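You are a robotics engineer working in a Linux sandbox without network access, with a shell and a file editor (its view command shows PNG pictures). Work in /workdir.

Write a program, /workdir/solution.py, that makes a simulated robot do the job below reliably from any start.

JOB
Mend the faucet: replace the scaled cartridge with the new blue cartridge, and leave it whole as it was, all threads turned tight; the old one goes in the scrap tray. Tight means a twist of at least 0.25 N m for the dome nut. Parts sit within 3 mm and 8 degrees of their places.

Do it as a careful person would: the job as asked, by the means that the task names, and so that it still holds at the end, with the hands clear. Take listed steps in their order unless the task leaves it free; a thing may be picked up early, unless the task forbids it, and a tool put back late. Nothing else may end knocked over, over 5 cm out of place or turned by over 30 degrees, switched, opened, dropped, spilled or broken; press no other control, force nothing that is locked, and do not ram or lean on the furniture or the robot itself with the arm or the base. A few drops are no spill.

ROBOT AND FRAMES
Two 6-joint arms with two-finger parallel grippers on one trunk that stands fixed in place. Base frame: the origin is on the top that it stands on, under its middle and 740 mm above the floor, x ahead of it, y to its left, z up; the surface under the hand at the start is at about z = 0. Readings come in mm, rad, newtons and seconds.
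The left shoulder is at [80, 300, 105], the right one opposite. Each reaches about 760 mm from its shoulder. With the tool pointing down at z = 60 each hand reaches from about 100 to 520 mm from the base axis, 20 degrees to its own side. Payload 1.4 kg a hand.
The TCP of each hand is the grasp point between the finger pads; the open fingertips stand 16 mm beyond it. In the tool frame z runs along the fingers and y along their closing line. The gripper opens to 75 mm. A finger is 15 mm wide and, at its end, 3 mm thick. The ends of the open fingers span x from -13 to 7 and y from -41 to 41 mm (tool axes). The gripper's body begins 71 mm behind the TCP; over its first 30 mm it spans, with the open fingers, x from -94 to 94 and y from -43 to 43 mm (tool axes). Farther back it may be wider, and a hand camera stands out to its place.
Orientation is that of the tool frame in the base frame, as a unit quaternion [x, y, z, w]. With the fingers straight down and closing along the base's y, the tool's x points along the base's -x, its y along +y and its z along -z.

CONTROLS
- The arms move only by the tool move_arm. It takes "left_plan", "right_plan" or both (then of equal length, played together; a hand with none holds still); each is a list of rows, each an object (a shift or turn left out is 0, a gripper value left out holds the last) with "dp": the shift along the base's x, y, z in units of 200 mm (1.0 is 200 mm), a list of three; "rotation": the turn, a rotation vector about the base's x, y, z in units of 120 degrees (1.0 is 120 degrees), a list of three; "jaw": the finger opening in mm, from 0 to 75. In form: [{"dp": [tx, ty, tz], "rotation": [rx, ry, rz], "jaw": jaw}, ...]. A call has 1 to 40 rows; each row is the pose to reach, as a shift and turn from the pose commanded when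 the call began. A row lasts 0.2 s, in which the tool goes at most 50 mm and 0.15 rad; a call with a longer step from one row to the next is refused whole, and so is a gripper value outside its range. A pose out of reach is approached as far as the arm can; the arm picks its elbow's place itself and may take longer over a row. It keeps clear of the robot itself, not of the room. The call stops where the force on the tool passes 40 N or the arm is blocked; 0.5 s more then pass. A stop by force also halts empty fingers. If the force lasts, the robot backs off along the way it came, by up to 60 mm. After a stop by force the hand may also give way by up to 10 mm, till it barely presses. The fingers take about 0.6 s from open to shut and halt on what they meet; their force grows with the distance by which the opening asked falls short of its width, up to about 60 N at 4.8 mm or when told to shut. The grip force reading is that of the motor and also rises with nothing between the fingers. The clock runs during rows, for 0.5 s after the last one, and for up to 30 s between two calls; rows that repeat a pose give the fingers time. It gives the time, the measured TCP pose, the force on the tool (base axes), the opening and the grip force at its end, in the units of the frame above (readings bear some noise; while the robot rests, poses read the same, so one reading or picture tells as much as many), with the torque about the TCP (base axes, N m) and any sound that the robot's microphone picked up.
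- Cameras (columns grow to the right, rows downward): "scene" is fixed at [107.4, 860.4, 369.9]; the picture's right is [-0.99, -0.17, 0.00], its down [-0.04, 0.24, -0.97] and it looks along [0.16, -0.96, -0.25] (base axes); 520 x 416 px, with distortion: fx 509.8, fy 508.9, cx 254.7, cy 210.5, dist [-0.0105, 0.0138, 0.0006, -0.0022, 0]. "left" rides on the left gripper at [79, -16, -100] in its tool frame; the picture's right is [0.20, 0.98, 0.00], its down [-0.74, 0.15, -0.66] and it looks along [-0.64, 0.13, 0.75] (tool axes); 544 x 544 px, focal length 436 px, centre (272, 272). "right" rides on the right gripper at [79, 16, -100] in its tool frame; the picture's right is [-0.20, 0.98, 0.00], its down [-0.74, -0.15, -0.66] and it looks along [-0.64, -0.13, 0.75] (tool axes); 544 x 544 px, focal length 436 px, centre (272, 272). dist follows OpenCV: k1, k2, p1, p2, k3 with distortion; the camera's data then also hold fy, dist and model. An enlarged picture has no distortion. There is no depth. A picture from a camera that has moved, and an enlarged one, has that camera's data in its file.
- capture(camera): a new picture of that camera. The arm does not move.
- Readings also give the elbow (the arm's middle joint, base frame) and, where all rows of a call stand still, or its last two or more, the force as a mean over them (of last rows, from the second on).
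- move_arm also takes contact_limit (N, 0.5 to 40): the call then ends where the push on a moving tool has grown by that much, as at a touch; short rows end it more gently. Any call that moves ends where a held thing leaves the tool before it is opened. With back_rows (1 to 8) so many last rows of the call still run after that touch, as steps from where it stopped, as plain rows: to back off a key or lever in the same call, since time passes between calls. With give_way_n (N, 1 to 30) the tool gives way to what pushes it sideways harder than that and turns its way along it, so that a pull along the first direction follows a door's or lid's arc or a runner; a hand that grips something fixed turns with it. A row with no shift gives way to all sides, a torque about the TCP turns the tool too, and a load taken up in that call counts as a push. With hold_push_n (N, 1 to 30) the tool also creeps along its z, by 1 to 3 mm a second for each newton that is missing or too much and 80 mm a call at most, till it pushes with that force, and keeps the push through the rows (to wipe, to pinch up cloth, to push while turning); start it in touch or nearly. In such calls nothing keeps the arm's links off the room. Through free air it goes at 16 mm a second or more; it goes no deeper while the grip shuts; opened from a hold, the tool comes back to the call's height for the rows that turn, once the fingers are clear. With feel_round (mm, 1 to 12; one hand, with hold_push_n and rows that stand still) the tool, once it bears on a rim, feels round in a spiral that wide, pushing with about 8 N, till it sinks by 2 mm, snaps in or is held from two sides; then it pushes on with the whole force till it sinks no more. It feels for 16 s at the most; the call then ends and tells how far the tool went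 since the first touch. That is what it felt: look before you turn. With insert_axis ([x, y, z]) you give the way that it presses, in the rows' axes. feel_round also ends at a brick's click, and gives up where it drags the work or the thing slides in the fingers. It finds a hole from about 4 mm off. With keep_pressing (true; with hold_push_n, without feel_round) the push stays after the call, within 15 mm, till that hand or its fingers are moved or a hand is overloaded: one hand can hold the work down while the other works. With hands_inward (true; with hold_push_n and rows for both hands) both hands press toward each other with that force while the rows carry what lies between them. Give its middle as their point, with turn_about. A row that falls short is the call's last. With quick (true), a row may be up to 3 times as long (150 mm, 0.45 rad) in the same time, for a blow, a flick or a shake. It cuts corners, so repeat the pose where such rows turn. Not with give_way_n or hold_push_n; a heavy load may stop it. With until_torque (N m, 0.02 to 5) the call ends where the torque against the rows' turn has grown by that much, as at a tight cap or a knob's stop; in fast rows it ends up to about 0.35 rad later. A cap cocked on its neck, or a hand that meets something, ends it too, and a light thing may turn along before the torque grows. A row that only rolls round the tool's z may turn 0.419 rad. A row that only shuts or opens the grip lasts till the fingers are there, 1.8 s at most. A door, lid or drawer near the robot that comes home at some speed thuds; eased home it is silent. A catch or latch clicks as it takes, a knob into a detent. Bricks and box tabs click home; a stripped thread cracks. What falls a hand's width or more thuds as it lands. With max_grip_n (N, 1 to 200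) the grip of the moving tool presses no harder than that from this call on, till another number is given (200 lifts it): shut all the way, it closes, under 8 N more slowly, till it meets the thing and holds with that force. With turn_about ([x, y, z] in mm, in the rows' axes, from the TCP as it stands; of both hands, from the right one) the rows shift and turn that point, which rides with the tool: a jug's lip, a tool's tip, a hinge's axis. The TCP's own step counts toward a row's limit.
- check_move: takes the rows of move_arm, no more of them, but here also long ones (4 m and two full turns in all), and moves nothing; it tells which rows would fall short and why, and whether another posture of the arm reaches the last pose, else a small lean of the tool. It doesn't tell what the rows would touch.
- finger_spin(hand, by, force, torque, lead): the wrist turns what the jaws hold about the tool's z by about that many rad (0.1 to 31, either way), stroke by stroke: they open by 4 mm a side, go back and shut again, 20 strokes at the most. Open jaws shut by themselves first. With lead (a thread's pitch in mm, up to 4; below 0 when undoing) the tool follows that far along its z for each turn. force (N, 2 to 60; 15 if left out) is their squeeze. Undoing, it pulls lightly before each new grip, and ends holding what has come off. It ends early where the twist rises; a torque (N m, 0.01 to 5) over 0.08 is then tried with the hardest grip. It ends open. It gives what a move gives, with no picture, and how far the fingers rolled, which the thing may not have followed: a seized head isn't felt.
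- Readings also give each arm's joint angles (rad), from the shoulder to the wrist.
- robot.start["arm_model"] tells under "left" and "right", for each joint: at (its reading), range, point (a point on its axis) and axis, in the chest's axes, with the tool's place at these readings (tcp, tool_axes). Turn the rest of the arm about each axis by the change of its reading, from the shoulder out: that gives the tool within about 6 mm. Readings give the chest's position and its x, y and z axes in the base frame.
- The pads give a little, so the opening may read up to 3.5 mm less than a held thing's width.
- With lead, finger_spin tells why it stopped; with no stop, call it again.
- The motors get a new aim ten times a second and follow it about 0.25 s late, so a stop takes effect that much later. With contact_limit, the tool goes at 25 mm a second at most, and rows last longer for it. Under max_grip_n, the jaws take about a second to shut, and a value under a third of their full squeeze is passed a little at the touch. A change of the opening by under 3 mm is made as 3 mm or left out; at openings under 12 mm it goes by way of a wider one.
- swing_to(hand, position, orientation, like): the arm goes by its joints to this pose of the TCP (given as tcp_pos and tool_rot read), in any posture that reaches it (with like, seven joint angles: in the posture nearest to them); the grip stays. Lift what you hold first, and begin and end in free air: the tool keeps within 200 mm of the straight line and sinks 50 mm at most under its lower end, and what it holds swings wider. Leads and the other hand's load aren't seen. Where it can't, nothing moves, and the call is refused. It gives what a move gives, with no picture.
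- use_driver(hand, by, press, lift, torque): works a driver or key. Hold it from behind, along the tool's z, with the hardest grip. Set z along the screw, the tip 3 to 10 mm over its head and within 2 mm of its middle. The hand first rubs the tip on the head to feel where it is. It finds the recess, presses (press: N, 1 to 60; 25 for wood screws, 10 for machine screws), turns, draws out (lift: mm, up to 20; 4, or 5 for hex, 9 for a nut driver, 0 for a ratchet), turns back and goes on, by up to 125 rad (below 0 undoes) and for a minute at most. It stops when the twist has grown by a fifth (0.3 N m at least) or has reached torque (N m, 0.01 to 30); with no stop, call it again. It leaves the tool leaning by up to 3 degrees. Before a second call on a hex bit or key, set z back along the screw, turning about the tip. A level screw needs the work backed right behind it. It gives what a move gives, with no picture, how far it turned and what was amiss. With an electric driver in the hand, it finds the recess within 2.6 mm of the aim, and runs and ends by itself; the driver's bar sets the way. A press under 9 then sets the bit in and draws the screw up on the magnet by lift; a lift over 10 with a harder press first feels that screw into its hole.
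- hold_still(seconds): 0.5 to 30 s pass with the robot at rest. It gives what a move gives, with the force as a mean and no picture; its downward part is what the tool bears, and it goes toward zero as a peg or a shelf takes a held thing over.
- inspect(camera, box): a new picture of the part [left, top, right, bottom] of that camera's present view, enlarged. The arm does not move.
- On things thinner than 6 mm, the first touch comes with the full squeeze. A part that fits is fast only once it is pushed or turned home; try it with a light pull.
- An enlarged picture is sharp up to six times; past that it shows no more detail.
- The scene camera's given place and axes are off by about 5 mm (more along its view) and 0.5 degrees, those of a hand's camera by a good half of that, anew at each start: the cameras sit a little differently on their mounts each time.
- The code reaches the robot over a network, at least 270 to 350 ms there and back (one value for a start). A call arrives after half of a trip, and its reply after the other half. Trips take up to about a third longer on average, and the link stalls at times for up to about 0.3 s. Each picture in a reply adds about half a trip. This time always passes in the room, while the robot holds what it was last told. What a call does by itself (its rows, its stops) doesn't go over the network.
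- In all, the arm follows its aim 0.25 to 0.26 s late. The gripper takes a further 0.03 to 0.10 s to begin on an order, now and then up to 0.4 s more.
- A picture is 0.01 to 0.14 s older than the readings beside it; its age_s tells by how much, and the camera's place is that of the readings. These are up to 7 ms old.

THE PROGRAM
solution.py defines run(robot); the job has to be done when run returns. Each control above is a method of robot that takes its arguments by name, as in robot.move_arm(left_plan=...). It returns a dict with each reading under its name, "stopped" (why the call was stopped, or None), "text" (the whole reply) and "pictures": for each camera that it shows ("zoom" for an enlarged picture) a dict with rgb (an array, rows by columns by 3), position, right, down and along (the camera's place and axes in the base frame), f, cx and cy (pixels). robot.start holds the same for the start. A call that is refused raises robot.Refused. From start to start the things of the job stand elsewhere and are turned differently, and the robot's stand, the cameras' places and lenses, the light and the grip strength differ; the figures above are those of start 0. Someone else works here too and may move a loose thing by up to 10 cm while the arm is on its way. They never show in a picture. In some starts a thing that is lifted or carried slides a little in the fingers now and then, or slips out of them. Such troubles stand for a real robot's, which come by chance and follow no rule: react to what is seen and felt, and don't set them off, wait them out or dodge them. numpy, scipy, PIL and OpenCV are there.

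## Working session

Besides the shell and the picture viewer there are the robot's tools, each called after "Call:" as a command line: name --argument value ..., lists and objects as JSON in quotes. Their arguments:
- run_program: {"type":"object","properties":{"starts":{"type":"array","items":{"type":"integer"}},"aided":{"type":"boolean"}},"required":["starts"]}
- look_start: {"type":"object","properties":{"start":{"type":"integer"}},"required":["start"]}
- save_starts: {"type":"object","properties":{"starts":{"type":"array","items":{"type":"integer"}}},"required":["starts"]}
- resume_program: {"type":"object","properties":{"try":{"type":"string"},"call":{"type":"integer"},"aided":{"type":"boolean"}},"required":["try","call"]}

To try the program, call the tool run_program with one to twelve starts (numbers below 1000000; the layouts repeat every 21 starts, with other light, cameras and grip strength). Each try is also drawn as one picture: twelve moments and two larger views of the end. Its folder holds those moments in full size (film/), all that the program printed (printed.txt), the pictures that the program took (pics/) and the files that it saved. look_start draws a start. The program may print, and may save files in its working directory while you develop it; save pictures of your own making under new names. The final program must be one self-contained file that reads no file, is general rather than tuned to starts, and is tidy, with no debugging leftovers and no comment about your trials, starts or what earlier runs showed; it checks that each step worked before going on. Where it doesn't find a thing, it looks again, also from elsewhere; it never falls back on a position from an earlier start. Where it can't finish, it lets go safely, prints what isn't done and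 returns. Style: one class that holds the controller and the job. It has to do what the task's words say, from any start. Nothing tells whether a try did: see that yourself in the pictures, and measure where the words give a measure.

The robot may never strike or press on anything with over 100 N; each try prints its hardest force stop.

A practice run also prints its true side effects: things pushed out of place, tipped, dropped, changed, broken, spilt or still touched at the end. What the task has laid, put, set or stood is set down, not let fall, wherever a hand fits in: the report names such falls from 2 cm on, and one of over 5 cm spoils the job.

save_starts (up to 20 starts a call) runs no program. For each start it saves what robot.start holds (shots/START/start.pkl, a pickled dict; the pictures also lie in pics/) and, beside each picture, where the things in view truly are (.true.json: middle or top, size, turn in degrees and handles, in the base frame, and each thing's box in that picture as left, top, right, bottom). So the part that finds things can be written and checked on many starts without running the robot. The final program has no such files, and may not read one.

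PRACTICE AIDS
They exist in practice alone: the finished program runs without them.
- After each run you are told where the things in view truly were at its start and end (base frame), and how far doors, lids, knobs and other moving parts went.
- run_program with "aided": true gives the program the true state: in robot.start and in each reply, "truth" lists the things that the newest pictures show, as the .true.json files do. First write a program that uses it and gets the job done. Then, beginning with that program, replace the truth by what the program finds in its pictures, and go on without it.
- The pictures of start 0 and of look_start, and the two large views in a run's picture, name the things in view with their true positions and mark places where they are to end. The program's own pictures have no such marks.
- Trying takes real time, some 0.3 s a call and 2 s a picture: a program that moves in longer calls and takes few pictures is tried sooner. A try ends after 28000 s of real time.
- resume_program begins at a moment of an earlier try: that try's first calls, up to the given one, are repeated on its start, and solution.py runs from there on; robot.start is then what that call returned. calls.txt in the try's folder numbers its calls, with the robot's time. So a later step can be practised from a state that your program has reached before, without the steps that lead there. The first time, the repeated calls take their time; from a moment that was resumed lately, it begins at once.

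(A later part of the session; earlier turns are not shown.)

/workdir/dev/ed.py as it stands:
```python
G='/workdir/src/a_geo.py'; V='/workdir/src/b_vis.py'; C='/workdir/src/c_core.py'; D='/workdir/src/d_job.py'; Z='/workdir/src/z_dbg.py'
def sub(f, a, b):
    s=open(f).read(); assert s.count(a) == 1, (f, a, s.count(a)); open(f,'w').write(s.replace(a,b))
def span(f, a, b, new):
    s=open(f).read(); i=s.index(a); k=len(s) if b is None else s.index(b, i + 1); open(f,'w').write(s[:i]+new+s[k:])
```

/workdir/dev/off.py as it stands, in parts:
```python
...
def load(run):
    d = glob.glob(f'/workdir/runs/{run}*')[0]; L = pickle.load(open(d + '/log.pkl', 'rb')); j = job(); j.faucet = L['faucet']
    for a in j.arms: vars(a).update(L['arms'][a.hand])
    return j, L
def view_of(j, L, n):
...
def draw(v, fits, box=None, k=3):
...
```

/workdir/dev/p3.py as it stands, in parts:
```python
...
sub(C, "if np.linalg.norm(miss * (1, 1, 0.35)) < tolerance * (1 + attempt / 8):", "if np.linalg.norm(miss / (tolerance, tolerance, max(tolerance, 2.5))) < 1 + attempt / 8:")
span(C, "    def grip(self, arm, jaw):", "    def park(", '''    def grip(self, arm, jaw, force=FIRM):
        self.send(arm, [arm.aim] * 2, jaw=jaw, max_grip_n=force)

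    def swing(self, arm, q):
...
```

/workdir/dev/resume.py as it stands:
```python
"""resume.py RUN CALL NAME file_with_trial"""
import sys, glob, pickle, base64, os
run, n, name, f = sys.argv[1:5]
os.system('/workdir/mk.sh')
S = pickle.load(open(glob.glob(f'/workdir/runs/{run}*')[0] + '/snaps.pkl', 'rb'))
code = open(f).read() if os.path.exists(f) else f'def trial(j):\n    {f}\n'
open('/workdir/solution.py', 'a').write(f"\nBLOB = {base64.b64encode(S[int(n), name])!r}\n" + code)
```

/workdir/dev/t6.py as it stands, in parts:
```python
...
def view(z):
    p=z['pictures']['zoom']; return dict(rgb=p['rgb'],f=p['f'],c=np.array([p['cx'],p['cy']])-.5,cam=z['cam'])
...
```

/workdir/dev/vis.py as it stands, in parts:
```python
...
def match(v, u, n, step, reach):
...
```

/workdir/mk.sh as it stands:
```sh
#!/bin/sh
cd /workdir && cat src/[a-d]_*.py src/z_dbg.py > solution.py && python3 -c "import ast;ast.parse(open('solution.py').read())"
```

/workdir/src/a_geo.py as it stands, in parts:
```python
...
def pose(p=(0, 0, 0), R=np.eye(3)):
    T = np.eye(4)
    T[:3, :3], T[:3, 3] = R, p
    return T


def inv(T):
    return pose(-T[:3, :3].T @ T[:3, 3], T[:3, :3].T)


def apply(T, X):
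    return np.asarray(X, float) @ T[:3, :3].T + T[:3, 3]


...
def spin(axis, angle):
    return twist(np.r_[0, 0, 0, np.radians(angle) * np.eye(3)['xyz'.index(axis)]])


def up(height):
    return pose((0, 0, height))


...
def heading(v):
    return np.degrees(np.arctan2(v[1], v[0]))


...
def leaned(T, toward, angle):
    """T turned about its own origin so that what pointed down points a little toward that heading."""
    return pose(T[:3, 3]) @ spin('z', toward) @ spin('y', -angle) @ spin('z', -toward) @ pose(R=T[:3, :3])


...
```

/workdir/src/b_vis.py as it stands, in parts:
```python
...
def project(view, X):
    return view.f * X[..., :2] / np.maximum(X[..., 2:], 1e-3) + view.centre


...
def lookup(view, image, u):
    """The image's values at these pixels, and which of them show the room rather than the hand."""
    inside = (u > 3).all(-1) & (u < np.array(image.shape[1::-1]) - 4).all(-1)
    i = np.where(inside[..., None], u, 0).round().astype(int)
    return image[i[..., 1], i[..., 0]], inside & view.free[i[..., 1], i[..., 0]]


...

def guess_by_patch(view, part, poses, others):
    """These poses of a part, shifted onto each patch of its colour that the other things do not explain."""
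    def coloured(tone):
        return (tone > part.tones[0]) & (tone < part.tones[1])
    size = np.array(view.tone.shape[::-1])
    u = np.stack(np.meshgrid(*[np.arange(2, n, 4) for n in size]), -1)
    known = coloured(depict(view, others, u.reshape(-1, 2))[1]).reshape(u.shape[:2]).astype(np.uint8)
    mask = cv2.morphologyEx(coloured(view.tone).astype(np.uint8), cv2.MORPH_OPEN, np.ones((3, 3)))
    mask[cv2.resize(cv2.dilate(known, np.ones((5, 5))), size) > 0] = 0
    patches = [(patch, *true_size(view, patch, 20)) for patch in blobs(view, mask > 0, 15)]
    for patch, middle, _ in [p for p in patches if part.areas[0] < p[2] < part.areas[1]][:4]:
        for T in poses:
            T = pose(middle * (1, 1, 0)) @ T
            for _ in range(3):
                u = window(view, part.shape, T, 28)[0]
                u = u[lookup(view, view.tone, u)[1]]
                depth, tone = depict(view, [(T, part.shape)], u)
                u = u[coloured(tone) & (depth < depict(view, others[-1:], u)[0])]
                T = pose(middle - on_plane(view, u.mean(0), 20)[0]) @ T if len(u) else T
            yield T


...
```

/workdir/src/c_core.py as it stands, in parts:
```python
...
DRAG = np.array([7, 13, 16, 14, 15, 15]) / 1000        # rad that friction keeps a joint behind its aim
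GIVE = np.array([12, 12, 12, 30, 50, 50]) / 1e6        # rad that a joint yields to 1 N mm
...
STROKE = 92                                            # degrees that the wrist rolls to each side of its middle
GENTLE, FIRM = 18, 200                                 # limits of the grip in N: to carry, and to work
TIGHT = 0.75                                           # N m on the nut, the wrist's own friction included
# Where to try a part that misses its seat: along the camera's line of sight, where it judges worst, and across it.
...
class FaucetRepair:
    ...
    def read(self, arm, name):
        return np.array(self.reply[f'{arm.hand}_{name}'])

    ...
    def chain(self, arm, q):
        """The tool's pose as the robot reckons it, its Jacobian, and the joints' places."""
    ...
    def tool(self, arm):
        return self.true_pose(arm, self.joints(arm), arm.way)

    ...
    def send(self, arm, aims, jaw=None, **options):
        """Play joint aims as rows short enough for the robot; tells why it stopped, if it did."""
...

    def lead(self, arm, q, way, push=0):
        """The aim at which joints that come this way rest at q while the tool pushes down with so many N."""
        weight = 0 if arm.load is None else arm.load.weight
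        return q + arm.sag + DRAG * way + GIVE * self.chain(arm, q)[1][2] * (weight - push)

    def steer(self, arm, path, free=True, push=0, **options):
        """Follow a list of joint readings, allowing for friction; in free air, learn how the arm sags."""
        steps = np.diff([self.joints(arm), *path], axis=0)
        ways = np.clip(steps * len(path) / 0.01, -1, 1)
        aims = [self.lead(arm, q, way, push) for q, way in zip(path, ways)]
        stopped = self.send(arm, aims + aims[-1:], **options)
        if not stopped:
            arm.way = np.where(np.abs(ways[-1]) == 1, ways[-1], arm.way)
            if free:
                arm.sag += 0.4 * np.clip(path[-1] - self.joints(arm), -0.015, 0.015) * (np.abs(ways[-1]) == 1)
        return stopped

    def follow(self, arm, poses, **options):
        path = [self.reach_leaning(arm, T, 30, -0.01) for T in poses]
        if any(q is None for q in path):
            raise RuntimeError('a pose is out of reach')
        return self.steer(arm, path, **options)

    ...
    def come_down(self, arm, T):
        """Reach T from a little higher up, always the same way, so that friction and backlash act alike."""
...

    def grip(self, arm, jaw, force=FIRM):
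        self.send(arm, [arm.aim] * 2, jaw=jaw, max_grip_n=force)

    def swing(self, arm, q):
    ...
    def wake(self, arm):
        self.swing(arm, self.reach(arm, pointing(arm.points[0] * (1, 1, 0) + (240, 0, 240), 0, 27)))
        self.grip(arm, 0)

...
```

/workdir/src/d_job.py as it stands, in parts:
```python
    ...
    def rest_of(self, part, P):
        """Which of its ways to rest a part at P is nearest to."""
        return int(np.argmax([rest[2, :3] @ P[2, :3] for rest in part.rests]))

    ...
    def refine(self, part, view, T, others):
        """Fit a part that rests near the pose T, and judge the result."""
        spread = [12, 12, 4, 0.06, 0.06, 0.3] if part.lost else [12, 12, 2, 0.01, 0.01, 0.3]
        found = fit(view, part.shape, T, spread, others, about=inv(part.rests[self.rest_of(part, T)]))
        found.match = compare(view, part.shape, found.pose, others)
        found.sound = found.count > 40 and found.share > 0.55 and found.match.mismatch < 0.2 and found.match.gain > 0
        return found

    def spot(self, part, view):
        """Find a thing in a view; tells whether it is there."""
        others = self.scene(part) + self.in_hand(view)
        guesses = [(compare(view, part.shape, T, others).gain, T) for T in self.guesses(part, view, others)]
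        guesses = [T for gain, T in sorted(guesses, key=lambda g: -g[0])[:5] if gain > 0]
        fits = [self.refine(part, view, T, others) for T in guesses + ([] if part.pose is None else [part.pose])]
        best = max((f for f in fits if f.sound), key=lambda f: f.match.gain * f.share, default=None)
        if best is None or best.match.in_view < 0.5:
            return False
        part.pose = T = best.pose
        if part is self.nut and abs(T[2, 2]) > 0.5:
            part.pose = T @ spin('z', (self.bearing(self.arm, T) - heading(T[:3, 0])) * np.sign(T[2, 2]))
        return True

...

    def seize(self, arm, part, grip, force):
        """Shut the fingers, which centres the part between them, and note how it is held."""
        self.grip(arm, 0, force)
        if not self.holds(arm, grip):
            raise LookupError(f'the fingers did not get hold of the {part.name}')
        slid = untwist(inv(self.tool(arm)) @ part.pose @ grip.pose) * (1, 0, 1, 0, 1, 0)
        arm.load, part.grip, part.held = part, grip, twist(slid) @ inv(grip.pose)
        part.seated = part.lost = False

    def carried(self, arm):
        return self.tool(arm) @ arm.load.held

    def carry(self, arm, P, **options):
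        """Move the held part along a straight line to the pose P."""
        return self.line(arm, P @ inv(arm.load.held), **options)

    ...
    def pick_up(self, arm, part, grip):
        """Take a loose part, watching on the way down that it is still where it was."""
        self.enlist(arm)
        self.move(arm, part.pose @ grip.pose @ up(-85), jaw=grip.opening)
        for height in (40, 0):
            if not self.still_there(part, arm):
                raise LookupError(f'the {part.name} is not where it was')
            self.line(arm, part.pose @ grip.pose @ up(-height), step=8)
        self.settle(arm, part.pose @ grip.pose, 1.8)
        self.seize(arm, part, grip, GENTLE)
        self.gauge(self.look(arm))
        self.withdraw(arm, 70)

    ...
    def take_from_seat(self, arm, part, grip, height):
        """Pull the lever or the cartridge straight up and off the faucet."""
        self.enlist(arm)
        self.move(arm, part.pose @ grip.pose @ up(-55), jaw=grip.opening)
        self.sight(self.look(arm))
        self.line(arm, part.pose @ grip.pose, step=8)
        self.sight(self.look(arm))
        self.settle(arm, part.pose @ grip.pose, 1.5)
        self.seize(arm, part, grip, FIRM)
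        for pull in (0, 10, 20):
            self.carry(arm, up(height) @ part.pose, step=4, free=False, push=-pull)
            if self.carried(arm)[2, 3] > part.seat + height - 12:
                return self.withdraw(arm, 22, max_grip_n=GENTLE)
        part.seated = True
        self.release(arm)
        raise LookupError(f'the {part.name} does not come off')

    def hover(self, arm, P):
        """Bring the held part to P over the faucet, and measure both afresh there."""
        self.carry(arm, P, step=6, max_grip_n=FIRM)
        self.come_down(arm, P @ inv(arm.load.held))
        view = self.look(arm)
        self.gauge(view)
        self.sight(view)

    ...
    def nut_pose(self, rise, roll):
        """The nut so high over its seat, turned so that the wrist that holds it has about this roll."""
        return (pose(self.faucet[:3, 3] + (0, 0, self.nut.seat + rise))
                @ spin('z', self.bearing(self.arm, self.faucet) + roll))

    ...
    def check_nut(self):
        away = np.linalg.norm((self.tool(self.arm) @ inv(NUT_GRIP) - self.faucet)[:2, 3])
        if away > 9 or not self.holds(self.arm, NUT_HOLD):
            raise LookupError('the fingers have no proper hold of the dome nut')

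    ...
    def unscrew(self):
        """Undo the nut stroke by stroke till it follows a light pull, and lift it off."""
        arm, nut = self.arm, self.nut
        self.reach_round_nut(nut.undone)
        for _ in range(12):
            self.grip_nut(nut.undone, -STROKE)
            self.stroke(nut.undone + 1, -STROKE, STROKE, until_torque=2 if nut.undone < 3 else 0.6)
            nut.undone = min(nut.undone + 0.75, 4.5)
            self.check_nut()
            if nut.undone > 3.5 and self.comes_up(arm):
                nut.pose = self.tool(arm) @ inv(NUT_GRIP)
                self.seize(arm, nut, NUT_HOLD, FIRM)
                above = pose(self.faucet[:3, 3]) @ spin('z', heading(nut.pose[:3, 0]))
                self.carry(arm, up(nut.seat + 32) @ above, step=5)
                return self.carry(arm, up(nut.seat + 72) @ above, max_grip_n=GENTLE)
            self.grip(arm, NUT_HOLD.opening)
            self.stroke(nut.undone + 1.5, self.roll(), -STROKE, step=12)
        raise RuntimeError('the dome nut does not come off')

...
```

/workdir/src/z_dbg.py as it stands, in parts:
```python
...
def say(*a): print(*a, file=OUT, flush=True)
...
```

View /tmp/a.png

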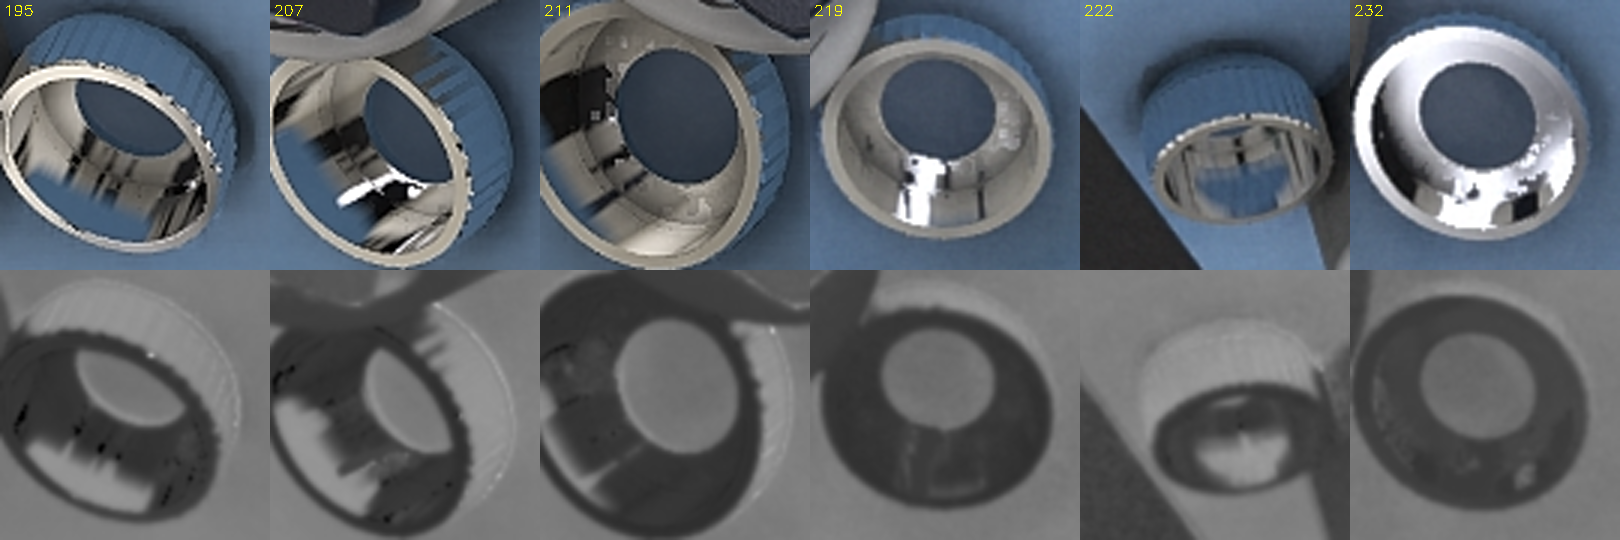

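```bash
cd /workdir && sed -n '/> refit_nut 220/,/> tighten 373/p' runs/029_start2/dbg.txt | grep -v "spot\|> locate\|> room\|> fetch\|> set_down\|> pick_up\|> recover" | sed -E 's/ w [0-9.]+ g [0-9.]+//; s/lag5.*//; s/tz [-0-9.]+//' | cut -c1-170 | head -84
```

```text
> refit_nut 220 t=522.6
  there 224 dome nut True 202 0.94 m0.01 err [-2.2  2.9  0.1] yaw 155 tilt 0/0
  there 226 dome nut True 181 0.87 m0.01 err [-2.1  3.3  0.1] yaw 156 tilt 0/0
    settle 0 [-0.9 -0.  -0. ] 227 r tool [-178.3  -58.5   22. ] yaw -146 tilt 179.8 F [-0.8  0.   1.3] 
  gauge 229 dome nut 112 0.65 [ 1.7  0.8 -2.   0.1  0.2 -0. ] err [-2.2  2.6  0.1] yaw 153 tilt 1/0
> start_thread 230 t=545.6
  gauge 235 dome nut 94 0.49 [ 0.   0.5  1.  -0.1 -0.1 -0. ] err [ 0.1  0.  -0.9] yaw 109 tilt 4/4
  sight 235 r True 229 0.58 [ 0.2 -0.9  0.9 -0.   0.   0.2]
  gauge 240 dome nut 117 0.61 [ 0.8  0.3 -0.9  0.   0.2 -0. ] err [-1.4  0.1 -1.7] yaw 109 tilt 1/1
  sight 240 r True 227 0.65 [0.1 0.7 1.1 0.  0.1 0.1]
> wobble_on 240 t=564.7
    go 244 r load [  0.8   0.1 105.2] yaw 143 tilt 0.1 F [0.  1.8 2.8]  | true [  2.   0. 107.] yaw 33 tilt 0  
    go 245 r load [  0.3   0.1 104.6] yaw 143 tilt 0.6 F [ 1.3  2.3 10.4]  | true [  2.   0. 107.] yaw 33 tilt 1 {'push': 3} 
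> wobble_on 245 t=581.4
    go 249 r load [ -1.8   1.8 105.8] yaw 142 tilt 0.5 F [1.2 2.6 1.9]  | true [  0.   2. 107.] yaw 33 tilt 1  
    go 250 r load [ -1.5   1.7 105.1] yaw 142 tilt 0.7 F [-0.7  1.  11. ]  | true [  0.   2. 107.] yaw 33 tilt 1 {'push': 3} 
> wobble_on 250 t=597.0
    go 254 r load [  2.1  -1.4 104.9] yaw 142 tilt 0.6 F [0.7 1.7 2.5]  | true [  4.  -1. 107.] yaw 33 tilt 1  
    go 255 r load [  2.3  -1.2 104.8] yaw 142 tilt 0.5 F [-0.3  2.1  9.6]  | true [  4.  -1. 107.] yaw 33 tilt 1 {'push': 3} 
> wobble_on 255 t=612.5
    go 259 r load [  1.3   0.3 105.5] yaw 142 tilt 0.7 F [1.3 2.8 3.1]  | true [  2.   0. 107.] yaw 33 tilt 1  
    go 260 r load [  1.2   0.3 104.8] yaw 142 tilt 0.6 F [ 0.   2.4 10.2]  | true [  2.   0. 107.] yaw 33 tilt 1 {'push': 3} 
X start_thread 260: LookupError('the dome nut does not go over the collar')
  gauge 263 dome nut 90 0.52 [ 2.6  0.7 -2.   0.   0.4 -0. ] err [-2.3  1.3 -0.4] yaw 108 tilt 1/1
    go 265 r load [-174.   -57.7    4.3] yaw 49 tilt 0.8 F [-2.5 -1.8  9.7]  | true [-173.  -56.    5.] yaw -60 tilt 2  
> refit_nut 269 t=649.4
  there 273 dome nut True 200 0.93 m0.01 err [-3.1  3.5 -0.1] yaw 134 tilt 0/0
  there 275 dome nut True 183 0.88 m0.01 err [-2.5  2.9 -0.2] yaw 132 tilt 0/0
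    settle 0 [-0.9  0.6  0. ] 276 r tool [-176.9  -57.2   21.8] yaw -150 tilt 179.7 F [-0.3  0.7  0.7] 
  gauge 278 dome nut 102 0.58 [-0.2  0.8 -0.2  0.   0.7 -0. ] err [-2.8  1.5  0.1] yaw 131 tilt 2/0
> start_thread 279 t=669.9
  gauge 284 dome nut 93 0.49 [-0.1  0.5 -1.5  0.  -1.4 -0. ] err [-0.5 -0.5 -1.4] yaw 86 tilt 3/4
  sight 284 r True 223 0.58 [-0.1 -0.4 -0.2  0.   0.   0. ]
  gauge 289 dome nut 120 0.63 [-0.1  0.3 -1.   0.1 -0.4 -0. ] err [-0.4 -1.  -2. ] yaw 86 tilt 1/1
  sight 289 r True 220 0.63 [-0.3  0.4  0.6 -0.   0.1  0. ]
> wobble_on 289 t=689.0
    go 293 r load [ -0.2  -0.5 105.6] yaw 142 tilt 0.3 F [1.1 2.2 3.3]  | true [  1.   0. 108.] yaw 55 tilt 1  
    go 294 r load [  0.2  -0.7 105.1] yaw 142 tilt 0.2 F [0.2 2.  9.8]  | true [  1.   1. 108.] yaw 55 tilt 1 {'push': 3} 
> wobble_on 294 t=705.7
    go 298 r load [ -1.7   1.4 105.6] yaw 142 tilt 0.6 F [-0.1  2.5  3.9]  | true [ -1.   2. 108.] yaw 55 tilt 2  
    go 299 r load [ -1.8   1.5 105.9] yaw 142 tilt 0.7 F [ 0.6  2.4 11. ]  | true [ -1.   2. 108.] yaw 55 tilt 2 {'push': 3} 
> wobble_on 299 t=721.5
    go 303 r load [  2.8  -0.9 105.9] yaw 142 tilt 0.5 F [0.7 2.7 2.4]  | true [  3.   0. 108.] yaw 55 tilt 1  
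    go 304 r load [  1.9  -0.8 105.1] yaw 142 tilt 0.8 F [ 0.3  1.9 10.2]  | true [  3.   0. 108.] yaw 55 tilt 2 {'push': 3} 
> wobble_on 304 t=737.2
    go 308 r load [ -0.3   0.6 105.6] yaw 142 tilt 0.4 F [1.2 2.6 2.5]  | true [  0.   2. 108.] yaw 55 tilt 1  
    go 309 r load [  0.3   0.8 105.5] yaw 142 tilt 0.6 F [ 0.2  2.8 10.1]  | true [  0.   1. 108.] yaw 55 tilt 1 {'push': 3} 
X start_thread 309: LookupError('the dome nut does not go over the collar')
  gauge 312 dome nut 110 0.65 [ 2.9  1.1 -4.5  0.1 -0.2 -0. ] err [-2.9 -0.6 -0.2] yaw 85 tilt 0/1
    go 314 r load [-174.   -58.1    4.5] yaw 48 tilt 0.7 F [-3.1 -1.3 10.7]  | true [-173.  -55.    5.] yaw -38 tilt 1  
> refit_nut 318 t=774.0
  there 322 dome nut True 201 0.94 m0.01 err [-3.5  2.8 -0.1] yaw 115 tilt 0/0
  there 324 dome nut True 184 0.88 m0.01 err [-2.8  2.6 -0.1] yaw 113 tilt 0/0
    settle 6 [0.7 1.8 2.7] 337 r tool [-171.5  -59.2   24.6] yaw -151 tilt 179.5 F [-0.1 -4.  11.5] 
  gauge 339 dome nut 109 0.63 [-0.2  0.6 -0.1  0.   1.3  0. ] err [-2.6  0.3  0.1] yaw 116 tilt 1/0
> start_thread 340 t=812.8
  gauge 345 dome nut 96 0.50 [-2.1  0.2  2.1 -0.  -0.3  0. ] err [ 0.4 -0.3 -1.1] yaw 72 tilt 5/7
  sight 345 r True 195 0.55 [-0.3  0.5 -0.7  0.2  0.1  0. ]
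  gauge 350 dome nut 122 0.63 [-0.8  0.5 -1.   0.1 -0.2  0. ] err [ 0.1 -2.5 -0.4] yaw 72 tilt 1/1
  sight 350 r True 206 0.63 [-0.1  0.1  0.2  0.1  0.1  0.1]
> wobble_on 350 t=831.9
    go 354 r load [  0.5   1.  106.3] yaw 142 tilt 0.6 F [0.5 1.8 3.9]  | true [  0.   3. 108.] yaw 68 tilt 1  
    go 355 r load [ -0.2   1.3 104.9] yaw 143 tilt 0.6 F [ 0.1  1.8 10.7]  | true [  0.   3. 107.] yaw 68 tilt 1 {'push': 3} 
> wobble_on 355 t=848.8
    go 359 r load [ -0.7  -0.2 105.4] yaw 142 tilt 0.6 F [0.8 1.5 3. ]  | true [ -2.   2. 107.] yaw 67 tilt 1  
    go 360 r load [ -1.8  -0.  105. ] yaw 142 tilt 0.6 F [ 0.   1.4 10.1]  | true [ -2.   2. 107.] yaw 67 tilt 1 {'push': 3} 
> wobble_on 360 t=864.4
    go 364 r load [  2.1  -0.1 105.7] yaw 142 tilt 0.7 F [0.2 2.3 3.5]  | true [  1.   2. 107.] yaw 67 tilt 1  
    go 365 r load [  2.2  -0.2 105.8] yaw 142 tilt 1.0 F [ 0.9  1.6 11.6]  | true [  1.   2. 107.] yaw 68 tilt 1 {'push': 3} 
> wobble_on 365 t=880.2
    go 369 r load [ 1.  -2.  98.9] yaw 142 tilt 0.9 F [2.7 4.  1.8]  | true [  0.   0. 100.] yaw 67 tilt 0  
    go 370 r load [ 0.5 -2.6 98.7] yaw 142 tilt 0.9 F [2.7 2.4 5.5]  | true [  0.   0. 100.] yaw 67 tilt 0 {'push': 3} 
    go 371 r load [-2.5 -0.1 97.8] yaw -41 tilt 0.9 F [ 0.6 -0.9  3.6]  | true [ 0.  0. 99.] yaw -117 tilt 0 {'push': 4, 'until_torque': 0.5} 
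> tighten 373 t=906.7
```

```bash
cd /workdir && sed -n '/> refit_lever 412/,/X refit_lever 562/p' runs/029_start2/dbg.txt | grep -v "spot\|> locate\|> room\|> fetch\|> set_down\|> pick_up\|> recover" | sed -E 's/ w [0-9.]+ g [0-9.]+//; s/lag5.*//; s/tz [-0-9.]+//' | cut -c1-170 | head -34; echo ....;  sed -n '/> refit_lever 219/,$p' runs/029_start4/dbg.txt | grep -v "spot\|> locate\|> room\|> fetch\|> set_down\|> pick_up\|> recover" | sed -E 's/ w [0-9.]+ g [0-9.]+//; s/lag5.*//; s/tz [-0-9.]+//' | cut -c1-170 | head -54
```

```text
> refit_lever 412 t=1039.4
  there 416 lever True 210 0.89 m0.03 err [ 0.9  6.3 -2.9] yaw 0 tilt 0/0
  there 418 lever True 184 0.87 m0.03 err [ 0.1  5.4 -1.7] yaw -0 tilt 0/0
    settle 2 [ 1.3 -0.3  0.1] 423 r tool [-113.5   91.3   23. ] yaw -105 tilt 160.3 F [0.1 0.3 0.4] 
  gauge 425 lever 130 0.86 [ 0.7 -0.1 -0.8  0.  -0.2  0.3] err [-0.2  4.4 -1.2] yaw -0 tilt 0/0
  gauge 431 lever 23 0.16 [-0.2  0.3 -0.9  0.   0.3 -0.1] err [-3.1 -1.4 12.6] tilt 0/27
  sight 431 r False 38 0.81 [-0.9 -1.1 -0.2  0.1 -0.4 -0. ]
> enter 431 t=1076.8
  gauge 435 lever 21 0.15 [ 1.4  0.3 -0.5  0.   0.6 -0. ] err [-3.  -2.3 12. ] tilt 0/27
  sight 435 r True 48 0.72 [ 0.2 -0.4 -1.1  0.2 -0.2  0.3]
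    settle 3 [-0.4  0.7  0.4] 443 r load [ -0.4   0.7 147.9] yaw 2 tilt 0.1 F [ 0.5  1.8 -0.4]  | true [  2.    2.  134.5] yaw 0 tilt 27
    go 444 r load [ -0.1   0.5 144.1] yaw 2 tilt 1.4 F [0.  1.3 5.4]  | true [  2.    2.  130.5] yaw 0 tilt 28  
    go 445 r load [ -0.5  -0.8 152.4] yaw 2 tilt 0.9 F [-2.1 -1.8 -3.8]  | true [  1.    1.  138.5] yaw 0 tilt 28  
    settle 2 [ 0.4 -0.7  0.4] 451 r load [  2.1  -0.6 147.9] yaw 1 tilt 0.3 F [ 0.8  2.8 -0.9]  | true [  5.    1.  134.5] yaw 0 tilt 28
    go 452 r load [  2.   -0.8 145.2] yaw 1 tilt 1.4 F [-0.3  2.   4.8]  | true [  5.    1.  132.5] yaw 0 tilt 29  
    go 453 r load [  2.2  -0.9 152.3] yaw 1 tilt 0.9 F [-0.3 -1.4 -3.5]  | true [  4.    1.  138.5] yaw 0 tilt 28  
    settle 1 [ 0.6 -0.2  0.8] 457 r load [ -1.1  -0.3 148.3] yaw 1 tilt 0.1 F [ 0.1  2.1 -0.7]  | true [  2.    1.  135.5] yaw 0 tilt 28
    go 458 r load [ -1.5  -0.7 143.3] yaw 1 tilt 1.3 F [0.  1.5 4.2]  | true [  1.    1.  130.5] yaw 0 tilt 28  
    go 459 r load [ -2.2  -1.1 150.3] yaw 1 tilt 0.5 F [-1.6 -1.7 -3.1]  | true [  1.    1.  136.5] yaw 0 tilt 28  
    settle 2 [-0.2  0.4 -1.5] 465 r load [  0.6   1.9 146. ] yaw 2 tilt 0.3 F [ 1.6  1.6 -0.4]  | true [  4.    3.  132.5] yaw 0 tilt 27
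    go 466 r load [  0.2   2.1 145. ] yaw 2 tilt 1.5 F [-0.5  1.2  4.2]  | true [  3.    3.  131.5] yaw 0 tilt 29  
    go 467 r load [ -0.4   2.4 150.3] yaw 2 tilt 0.8 F [-1.4 -1.7 -3.4]  | true [  3.    3.  136.5] yaw 0 tilt 28  
    settle 1 [-0.3  0.2 -0.3] 471 r load [  0.6  -1.3 147.2] yaw 2 tilt 0.3 F [ 0.8  3.2 -0.8]  | true [  4.    0.  133.5] yaw 0 tilt 28
    go 472 r load [ -0.2  -1.3 144.4] yaw 2 tilt 1.6 F [-0.2  2.1  5.5]  | true [  3.    0.  131.5] yaw 0 tilt 29  
    go 473 r load [ -0.9  -1.7 150.1] yaw 2 tilt 0.8 F [-1.1 -1.4 -3.5]  | true [  3.   -1.  135.5] yaw 0 tilt 28  
    settle 0 [-0.4 -0.3 -0.5] 475 r load [ -1.3   1.2 147. ] yaw 2 tilt 0.3 F [0.5 1.6 0. ]  | true [  2.    2.  134.5] yaw 0 tilt 27
    go 476 r load [ -2.4   1.5 143.6] yaw 2 tilt 1.1 F [-0.9  2.1  4. ]  | true [  2.    2.  130.5] yaw 0 tilt 28  
    go 477 r load [ -2.6   1.2 150.5] yaw 2 tilt 0.9 F [-1.3 -2.3 -3.8]  | true [  1.    2.  136.5] yaw 0 tilt 28  
    settle 2 [-0.6  0.1 -1.3] 483 r load [ -1.4  -1.5 146.2] yaw 2 tilt 0.2 F [1.5 1.7 0.4]  | true [  1.    0.  133.5] yaw 0 tilt 27
    go 484 r load [ -1.6  -1.6 143.4] yaw 2 tilt 1.2 F [0.7 1.8 4.1]  | true [  1.    0.  130.5] yaw 0 tilt 28  
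    go 485 r load [ -1.4  -2.5 151.6] yaw 2 tilt 0.9 F [-0.9 -2.3 -3.5]  | true [  1.    0.  137.5] yaw 0 tilt 28  
  gauge 489 lever 23 0.16 [ 1.1  0.5 -0.2  0.   0.7 -0.1] err [-2.6 -0.8 13.6] tilt 0/27
  sight 489 r True 47 0.71 [-0.5 -0.2 -0.4  0.1 -0.4  0.3]
    settle 2 [-0.2  0.2 -0.9] 495 r load [  3.2   0.3 146.6] yaw 1 tilt 0.1 F [1.7 2.3 0.7]  | true [  6.    2.  133.5] yaw 0 tilt 28
....
> refit_lever 219 t=579.2
  there 223 lever True 202 0.85 m0.02 err [ 2.1  0.1 -0.6] yaw 0 tilt 0/0
  there 225 lever True 203 0.88 m0.02 err [ 2.3 -0.3 -1.1] yaw 0 tilt 0/0
    settle 1 [-0.2 -0.5  0.3] 228 r tool [  71.8 -203.4   23.6] yaw -180 tilt 159.6 F [-0.5 -0.1  1.6] 
  gauge 230 lever 145 0.93 [-1.3 -0.1  0.2 -0.2 -0.1  0.1] err [ 2.7 -2.4 -0.9] yaw -0 tilt 0/0
  gauge 236 lever 82 0.53 [ 0.  -0.  -0.3  0.  -0.2 -0. ] err [0.3 0.5 0.4] yaw 0 tilt 1/1
  sight 236 r True 59 0.62 [ 0.3 -0.3 -0.6  0.1 -0.3  0.3]
> enter 236 t=611.7
  gauge 240 lever 89 0.55 [-0.2  0.  -0.  -0.  -0.  -0. ] err [1.4 0.5 0.7] yaw -0 tilt 0/1
  sight 240 r True 58 0.59 [ 0.3  0.2  0.3 -0.1 -0.3  0.6]
    settle 3 [-0.3 -0.3 -0.5] 248 r load [ -0.3  -0.3 147. ] yaw -0 tilt 0.3 F [ 0.9  2.1 -0.4]  | true [ -2.    0.  146.5] yaw 0 tilt 1
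    go 249 r load [  0.3   0.5 133.2] yaw -1 tilt 0.1 F [ 1.9  0.5 -0.4]  | true [ -1.    0.  132.5] yaw 0 tilt 0  
    go 250 r load [  0.7   0.3 125. ] yaw -1 tilt 0.1 F [1.1 1.2 7.5]  | true [  0.    0.  125.5] yaw 0 tilt 0 {'push': 8} 
    go 251 r load [  0.2   0.6 123.6] yaw -0 tilt 0.1 F [ 0.2 -0.7 13.4]  | true [  0.    0.  125.5] yaw 0 tilt 0 {'push': 18} 
    go 252 r load [  0.    0.5 122.6] yaw -0 tilt 0.2 F [-1.4 -0.4 18.9]  | true [  0.    0.  125.5] yaw 0 tilt 0 {'push': 25} 
   ! 253 ['heard: snap'] [(0.0, 39.6), (43.8, 51.5)]
    go 253 r load [ -0.6  -0.7 118. ] yaw -1 tilt 0.9 F [-1.4 -1.4 21.9]  | true [  0.    0.  124.5] yaw 0 tilt 0 {'push': 32} 
    go 254 r load [  1.2   0.5 124.6] yaw -1 tilt 0.2 F [-1.6 -4.2 -8. ]  | true [  0.    0.  124.5] yaw 0 tilt 0  
    go 255 r load [ -1.4  -1.2 116.2] yaw -1 tilt 1.3 F [-1.6 -0.8 32.9]  | true [  0.    0.  124.5] yaw 0 tilt 0 {'push': 40} 
    go 256 r load [  1.3   0.7 124.8] yaw -1 tilt 0.1 F [-1.6 -3.4 -8.1]  | true [  0.    0.  124.5] yaw 0 tilt 0  
X refit_lever 256: LookupError('the lever does not click on')
   ! 258 ['heard: pop'] [(0.0, 40.3), (44.1, 15.8)]
  gauge 259 lever 127 0.85 [-0.3  0.1  4.8 -0.1 -2.5 -0.1] err [1.2 1.2 2. ] yaw 1 tilt 3/3
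    settle 1 [0.8 1.  5.1] 262 r load [  87.7 -198.5   19.3] yaw 0 tilt 0.8 F [ 0.1  0.7 -1.2]  | true [  87.  -197.4   18.5] yaw 1 tilt 1
    go 263 r load [  87.1 -198.8    1.2] yaw 0 tilt 1.0 F [-0.8  1.1  2.8]  | true [  86.  -198.     0.5] yaw 0 tilt 1  
> refit_lever 267 t=665.6
  there 271 lever True 194 0.85 m0.02 err [0.5 0.1 0. ] yaw 0 tilt 0/0
  there 273 lever True 201 0.89 m0.02 err [ 1.4 -0.9  0.3] yaw 0 tilt 0/0
    settle 1 [1.2 0.6 2. ] 276 r tool [  73.2 -198.9   26.8] yaw 180 tilt 159.3 F [-0.5  0.   2.2] 
  gauge 278 lever 134 0.94 [-0.3 -0.   0.  -0.1 -0.1  0.2] err [ 1.7 -0.5  0.4] yaw 0 tilt 0/0
  gauge 284 lever 69 0.49 [-0.  -0.  -0.2  0.  -0.2 -0.1] err [ 0.5  0.4 -0. ] yaw -0 tilt 1/1
  sight 284 r True 53 0.65 [-0.7  0.2  0.2 -0.2 -0.5  0.3]
> enter 284 t=700.2
  gauge 288 lever 73 0.53 [ 0.1  0.1 -0.2  0.  -0.2 -0.1] err [1.2 1.  0.5] yaw -0 tilt 0/0
  sight 288 r True 56 0.66 [ 0.5  0.5  0.1 -0.2 -0.2  0.5]
    settle 0 [-0.2  0.   1.3] 290 r load [ -0.2   0.  148.8] yaw 0 tilt 0.3 F [ 1.3  2.6 -0.8]  | true [ -1.    0.6 148.5] yaw 1 tilt 1
    go 291 r load [  1.1   1.1 131.5] yaw -0 tilt 0.3 F [ 1.3  1.8 -0.4]  | true [ -1.    1.  130.5] yaw 0 tilt 1  
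    go 292 r load [  0.8   0.6 124.9] yaw -0 tilt 0.4 F [0.1 0.1 7.8]  | true [  0.    0.  125.5] yaw 0 tilt 1 {'push': 8} 
    go 293 r load [  0.4   0.9 123.6] yaw -0 tilt 0.2 F [-1.  -0.3 15. ]  | true [  0.    0.  125.5] yaw 0 tilt 0 {'push': 18} 
   ! 294 ['heard: snap'] [(0.0, 40.2), (43.8, 51.6)]
    go 294 r load [  0.    0.3 121.8] yaw -0 tilt 0.4 F [-3.3 -2.9 19. ]  | true [  0.    0.  124.5] yaw 0 tilt 0 {'push': 25} 
    go 295 r load [  0.8   1.4 125.1] yaw -0 tilt 0.2 F [-1.5 -2.9 -9.8]  | true [  0.    0.  124.5] yaw 0 tilt 0  
    go 296 r load [  0.8   1.4 124.8] yaw -0 tilt 0.1 F [1.1 1.  3. ]  | true [  0.    0.  124.5] yaw 0 tilt 0  
```

```bash
cd /workdir/dev && cat > r8.py <<'E'
from off import *
j, L = load('029_start0')
ims=[]
for n in (164, 166, 168, 170, 172, 175, 181, 185):
    v = view_of(j, L, n); p = j.new
    T = v.camera @ inv(v.rec['eye']) @ p.held if v.rec['load'] else p.pose
    u = np.clip(project(v, apply(inv(v.camera) @ T, (0,0,30))).astype(int), 70, 474)
    ims.append(draw(v, [], (u[0]-70,u[1]-70,u[0]+70,u[1]+70), k=2.5))
cv2.imwrite('/tmp/a.png', np.vstack([np.hstack(ims[:4]), np.hstack(ims[4:])]))
E
python3 r8.py
```

```text
(no output)
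```

View /tmp/a.png

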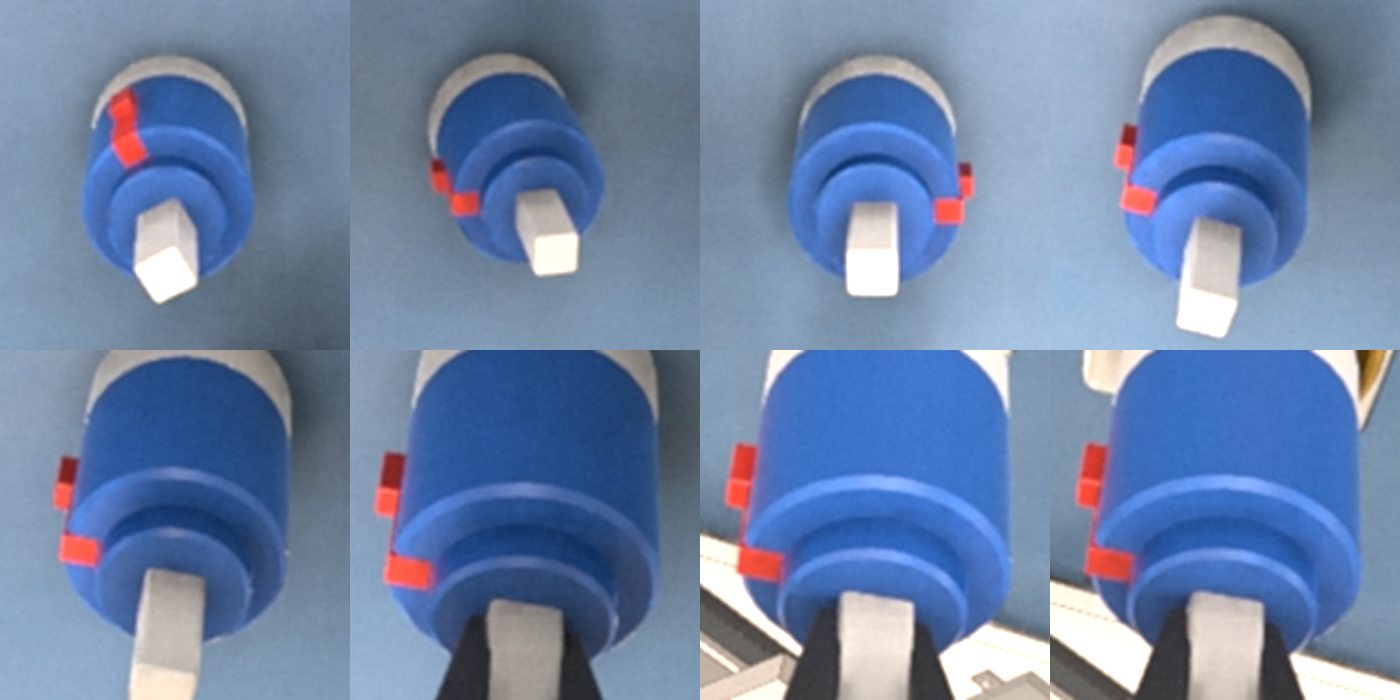

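```bash
cd /workdir/dev && cat > e1.py <<'E'
from ed import *
sub(C, "GENTLE, FIRM = 18, 200                                 # limits of the grip in N: to carry, and to work\n", "")
sub(C, """    def grip(self, arm, jaw, force=FIRM):
        self.send(arm, [arm.aim] * 2, jaw=jaw, max_grip_n=force)
""", """    def grip(self, arm, jaw):
        self.send(arm, [arm.aim] * 2, jaw=jaw)
""")
span(C, "    def lead(self", "    def steer(", '''    def lead(self, arm, q, way, force):
        """The aim at which joints that come this way rest at q while the tool exerts this force."""
        weight = (0, 0, 0 if arm.load is None else arm.load.weight)
        return q + arm.sag + DRAG * way + GIVE * (np.add(force, weight) @ self.chain(arm, q)[1][:3])

''')
sub(C, "def steer(self, arm, path, free=True, push=0, **options):", "def steer(self, arm, path, free=True, push=0, shove=(0, 0, 0), **options):")
sub(C, '"""Follow a list of joint readings, allowing for friction; in free air, learn how the arm sags."""',
 '''"""Follow a list of joint readings, allowing for friction; in free air, learn how the arm sags.

        In contact, the tool pushes down with so many N, and shoves sideways with that force.
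        """''')
sub(C, "self.lead(arm, q, way, push)", "self.lead(arm, q, way, np.add(shove, (0, 0, -push)))")
sub(D, "def seize(self, arm, part, grip, force):", "def seize(self, arm, part, grip):")
sub(D, "self.grip(arm, 0, force)", "self.grip(arm, 0)")
s = open(D).read()
s = s.replace(", max_grip_n=GENTLE)", ")").replace(", max_grip_n=FIRM)", ")").replace("grip, GENTLE)", "grip)").replace("grip, FIRM)", "grip)").replace("NUT_HOLD, FIRM)", "NUT_HOLD)")
open(D, 'w').write(s)
sub(V, "def guess_by_patch(", '''def turned_to_key(view, T):
    """The pose T of an upright cartridge, turned so that its key lies on the red mark; None if that is hidden."""
    a = np.radians(np.arange(0, 360, 3))
    ring = np.c_[-15 * np.cos(a), -15 * np.sin(a), 40 + 0 * a]
    red = lookup(view, view.tone, project(view, apply(inv(view.camera) @ T, ring)))[0] < -1.2
    return T @ spin('z', heading(-ring[red].mean(0))) if 2 < red.sum() < 15 else None


def guess_by_patch(''')
sub(D, """        if best is None or best.match.in_view < 0.5:
            return False
""", """        if best is not None and part is self.new and self.rest_of(part, best.pose) == 0:
            T = turned_to_key(view, best.pose)
            best = None if T is None else self.refine(part, view, T, others)
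        if best is None or not best.sound or best.match.in_view < 0.5:
            return False
""")
E
python3 e1.py; grep -n "GENTLE\|FIRM" ../src/*.py
cat > t_hook.py <<'E'
def hook(j, centre, lean=9, sign=1, down=6, side=6, roll=25):
    arm, nut = j.arm, j.nut
    low = sign * j.tool(arm)[:3, 1] * (1, 1, 0)
    def at(rise, shift, share, turn=0):
        return leaned(pose(low * shift) @ up(rise) @ centre @ spin('z', turn), heading(-low), lean * share) @ inv(nut.held)
    j.come_down(arm, at(18, 2.5, 1, -roll))
    j.follow(arm, [at(r, 3, 1, -roll) for r in (16, 14, 12, 11)], free=False, push=down, shove=2 * low)
    j.follow(arm, [at(11 - s, 2 - 3 * s, 1, -roll * (1 - s / 2)) for s in np.linspace(0, 1, 6)], free=False, push=down, shove=-side * low)
    j.follow(arm, [at(10 - 4 * s, -1, 1 - s, -roll * (1 - s) / 2) for s in np.linspace(0, 1, 7)], free=False, push=down, shove=-side * low)
    j.follow(arm, [at(4, 0, 0)] * 2, free=False, push=3)
    return j.carried(arm)[2, 3]
def trial(j):
    arm = j.arm
    for sign in (1, -1):
      for x, y in ((0, 0), (3, 0), (-3, 0), (0, 2), (0, -2), (2, -2), (-2, 2)):
        say('TRIAL', sign, x, y)
        z = hook(j, j.nut_pose(0, STROKE) @ pose((x, y, 0)), sign=sign)
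        say('RESULT', sign, x, y, round(z, 1))
        j.carry(arm, j.nut_pose(22, STROKE), step=5, free=False)
E
python3 resume.py 029_start2 240 wobble_on t_hook.py
```

```text
(no output)
```

Call:
resume_program --try "029_start2" --call 240 --aided true

```text
start 2: the program ran to its end; ended at 757 s after 98 calls; force stops 2, the hardest at 40 N; side effects: mx knurled nut is still touched; picture: runs/030_start2/film.png
truly, at the start (base frame, mm): blue cartridge middle [254.0, 134.0, 33.0], turned 118.0 degrees; dome nut middle [265.0, -50.0, 108.0], turned -90.0 degrees; lever handle middle [232.0, -50.0, 138.0], turned -90.0 degrees; scrap top [345.0, -207.0, 4.0], turned -114.0 degrees; scrap tray middle [345.0, -207.0, 15.0], turned -114.0 degrees; leaflet middle [573.0, -73.0, 133.0], turned -94.0 degrees; tool box lid middle [649.0, 440.0, 167.0], turned to -0.0 degrees (shut 0.0, open 105.0); tool box middle [650.0, 440.0, 62.0], turned -90.0 degrees; pen pot middle [660.0, -600.0, 49.0], turned -90.0 degrees
truly, at the end (base frame, mm): blue cartridge middle [263.0, -50.0, 111.0], turned -86.0 degrees; dome nut middle [267.0, -49.0, 130.0], turned -56.0 degrees; lever handle middle [147.0, 21.0, 14.0], turned -17.0 degrees; scrap tray middle [345.0, -207.0, 15.0], turned -114.0 degrees; leaflet middle [573.0, -73.0, 133.0], turned -94.0 degrees
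truly, parts that move: tool box lid turns from 0 (shut) to 105 (open) degrees: -0 at the start, -0 to -0 on the way, -0 at the end
END 338 756.4
```

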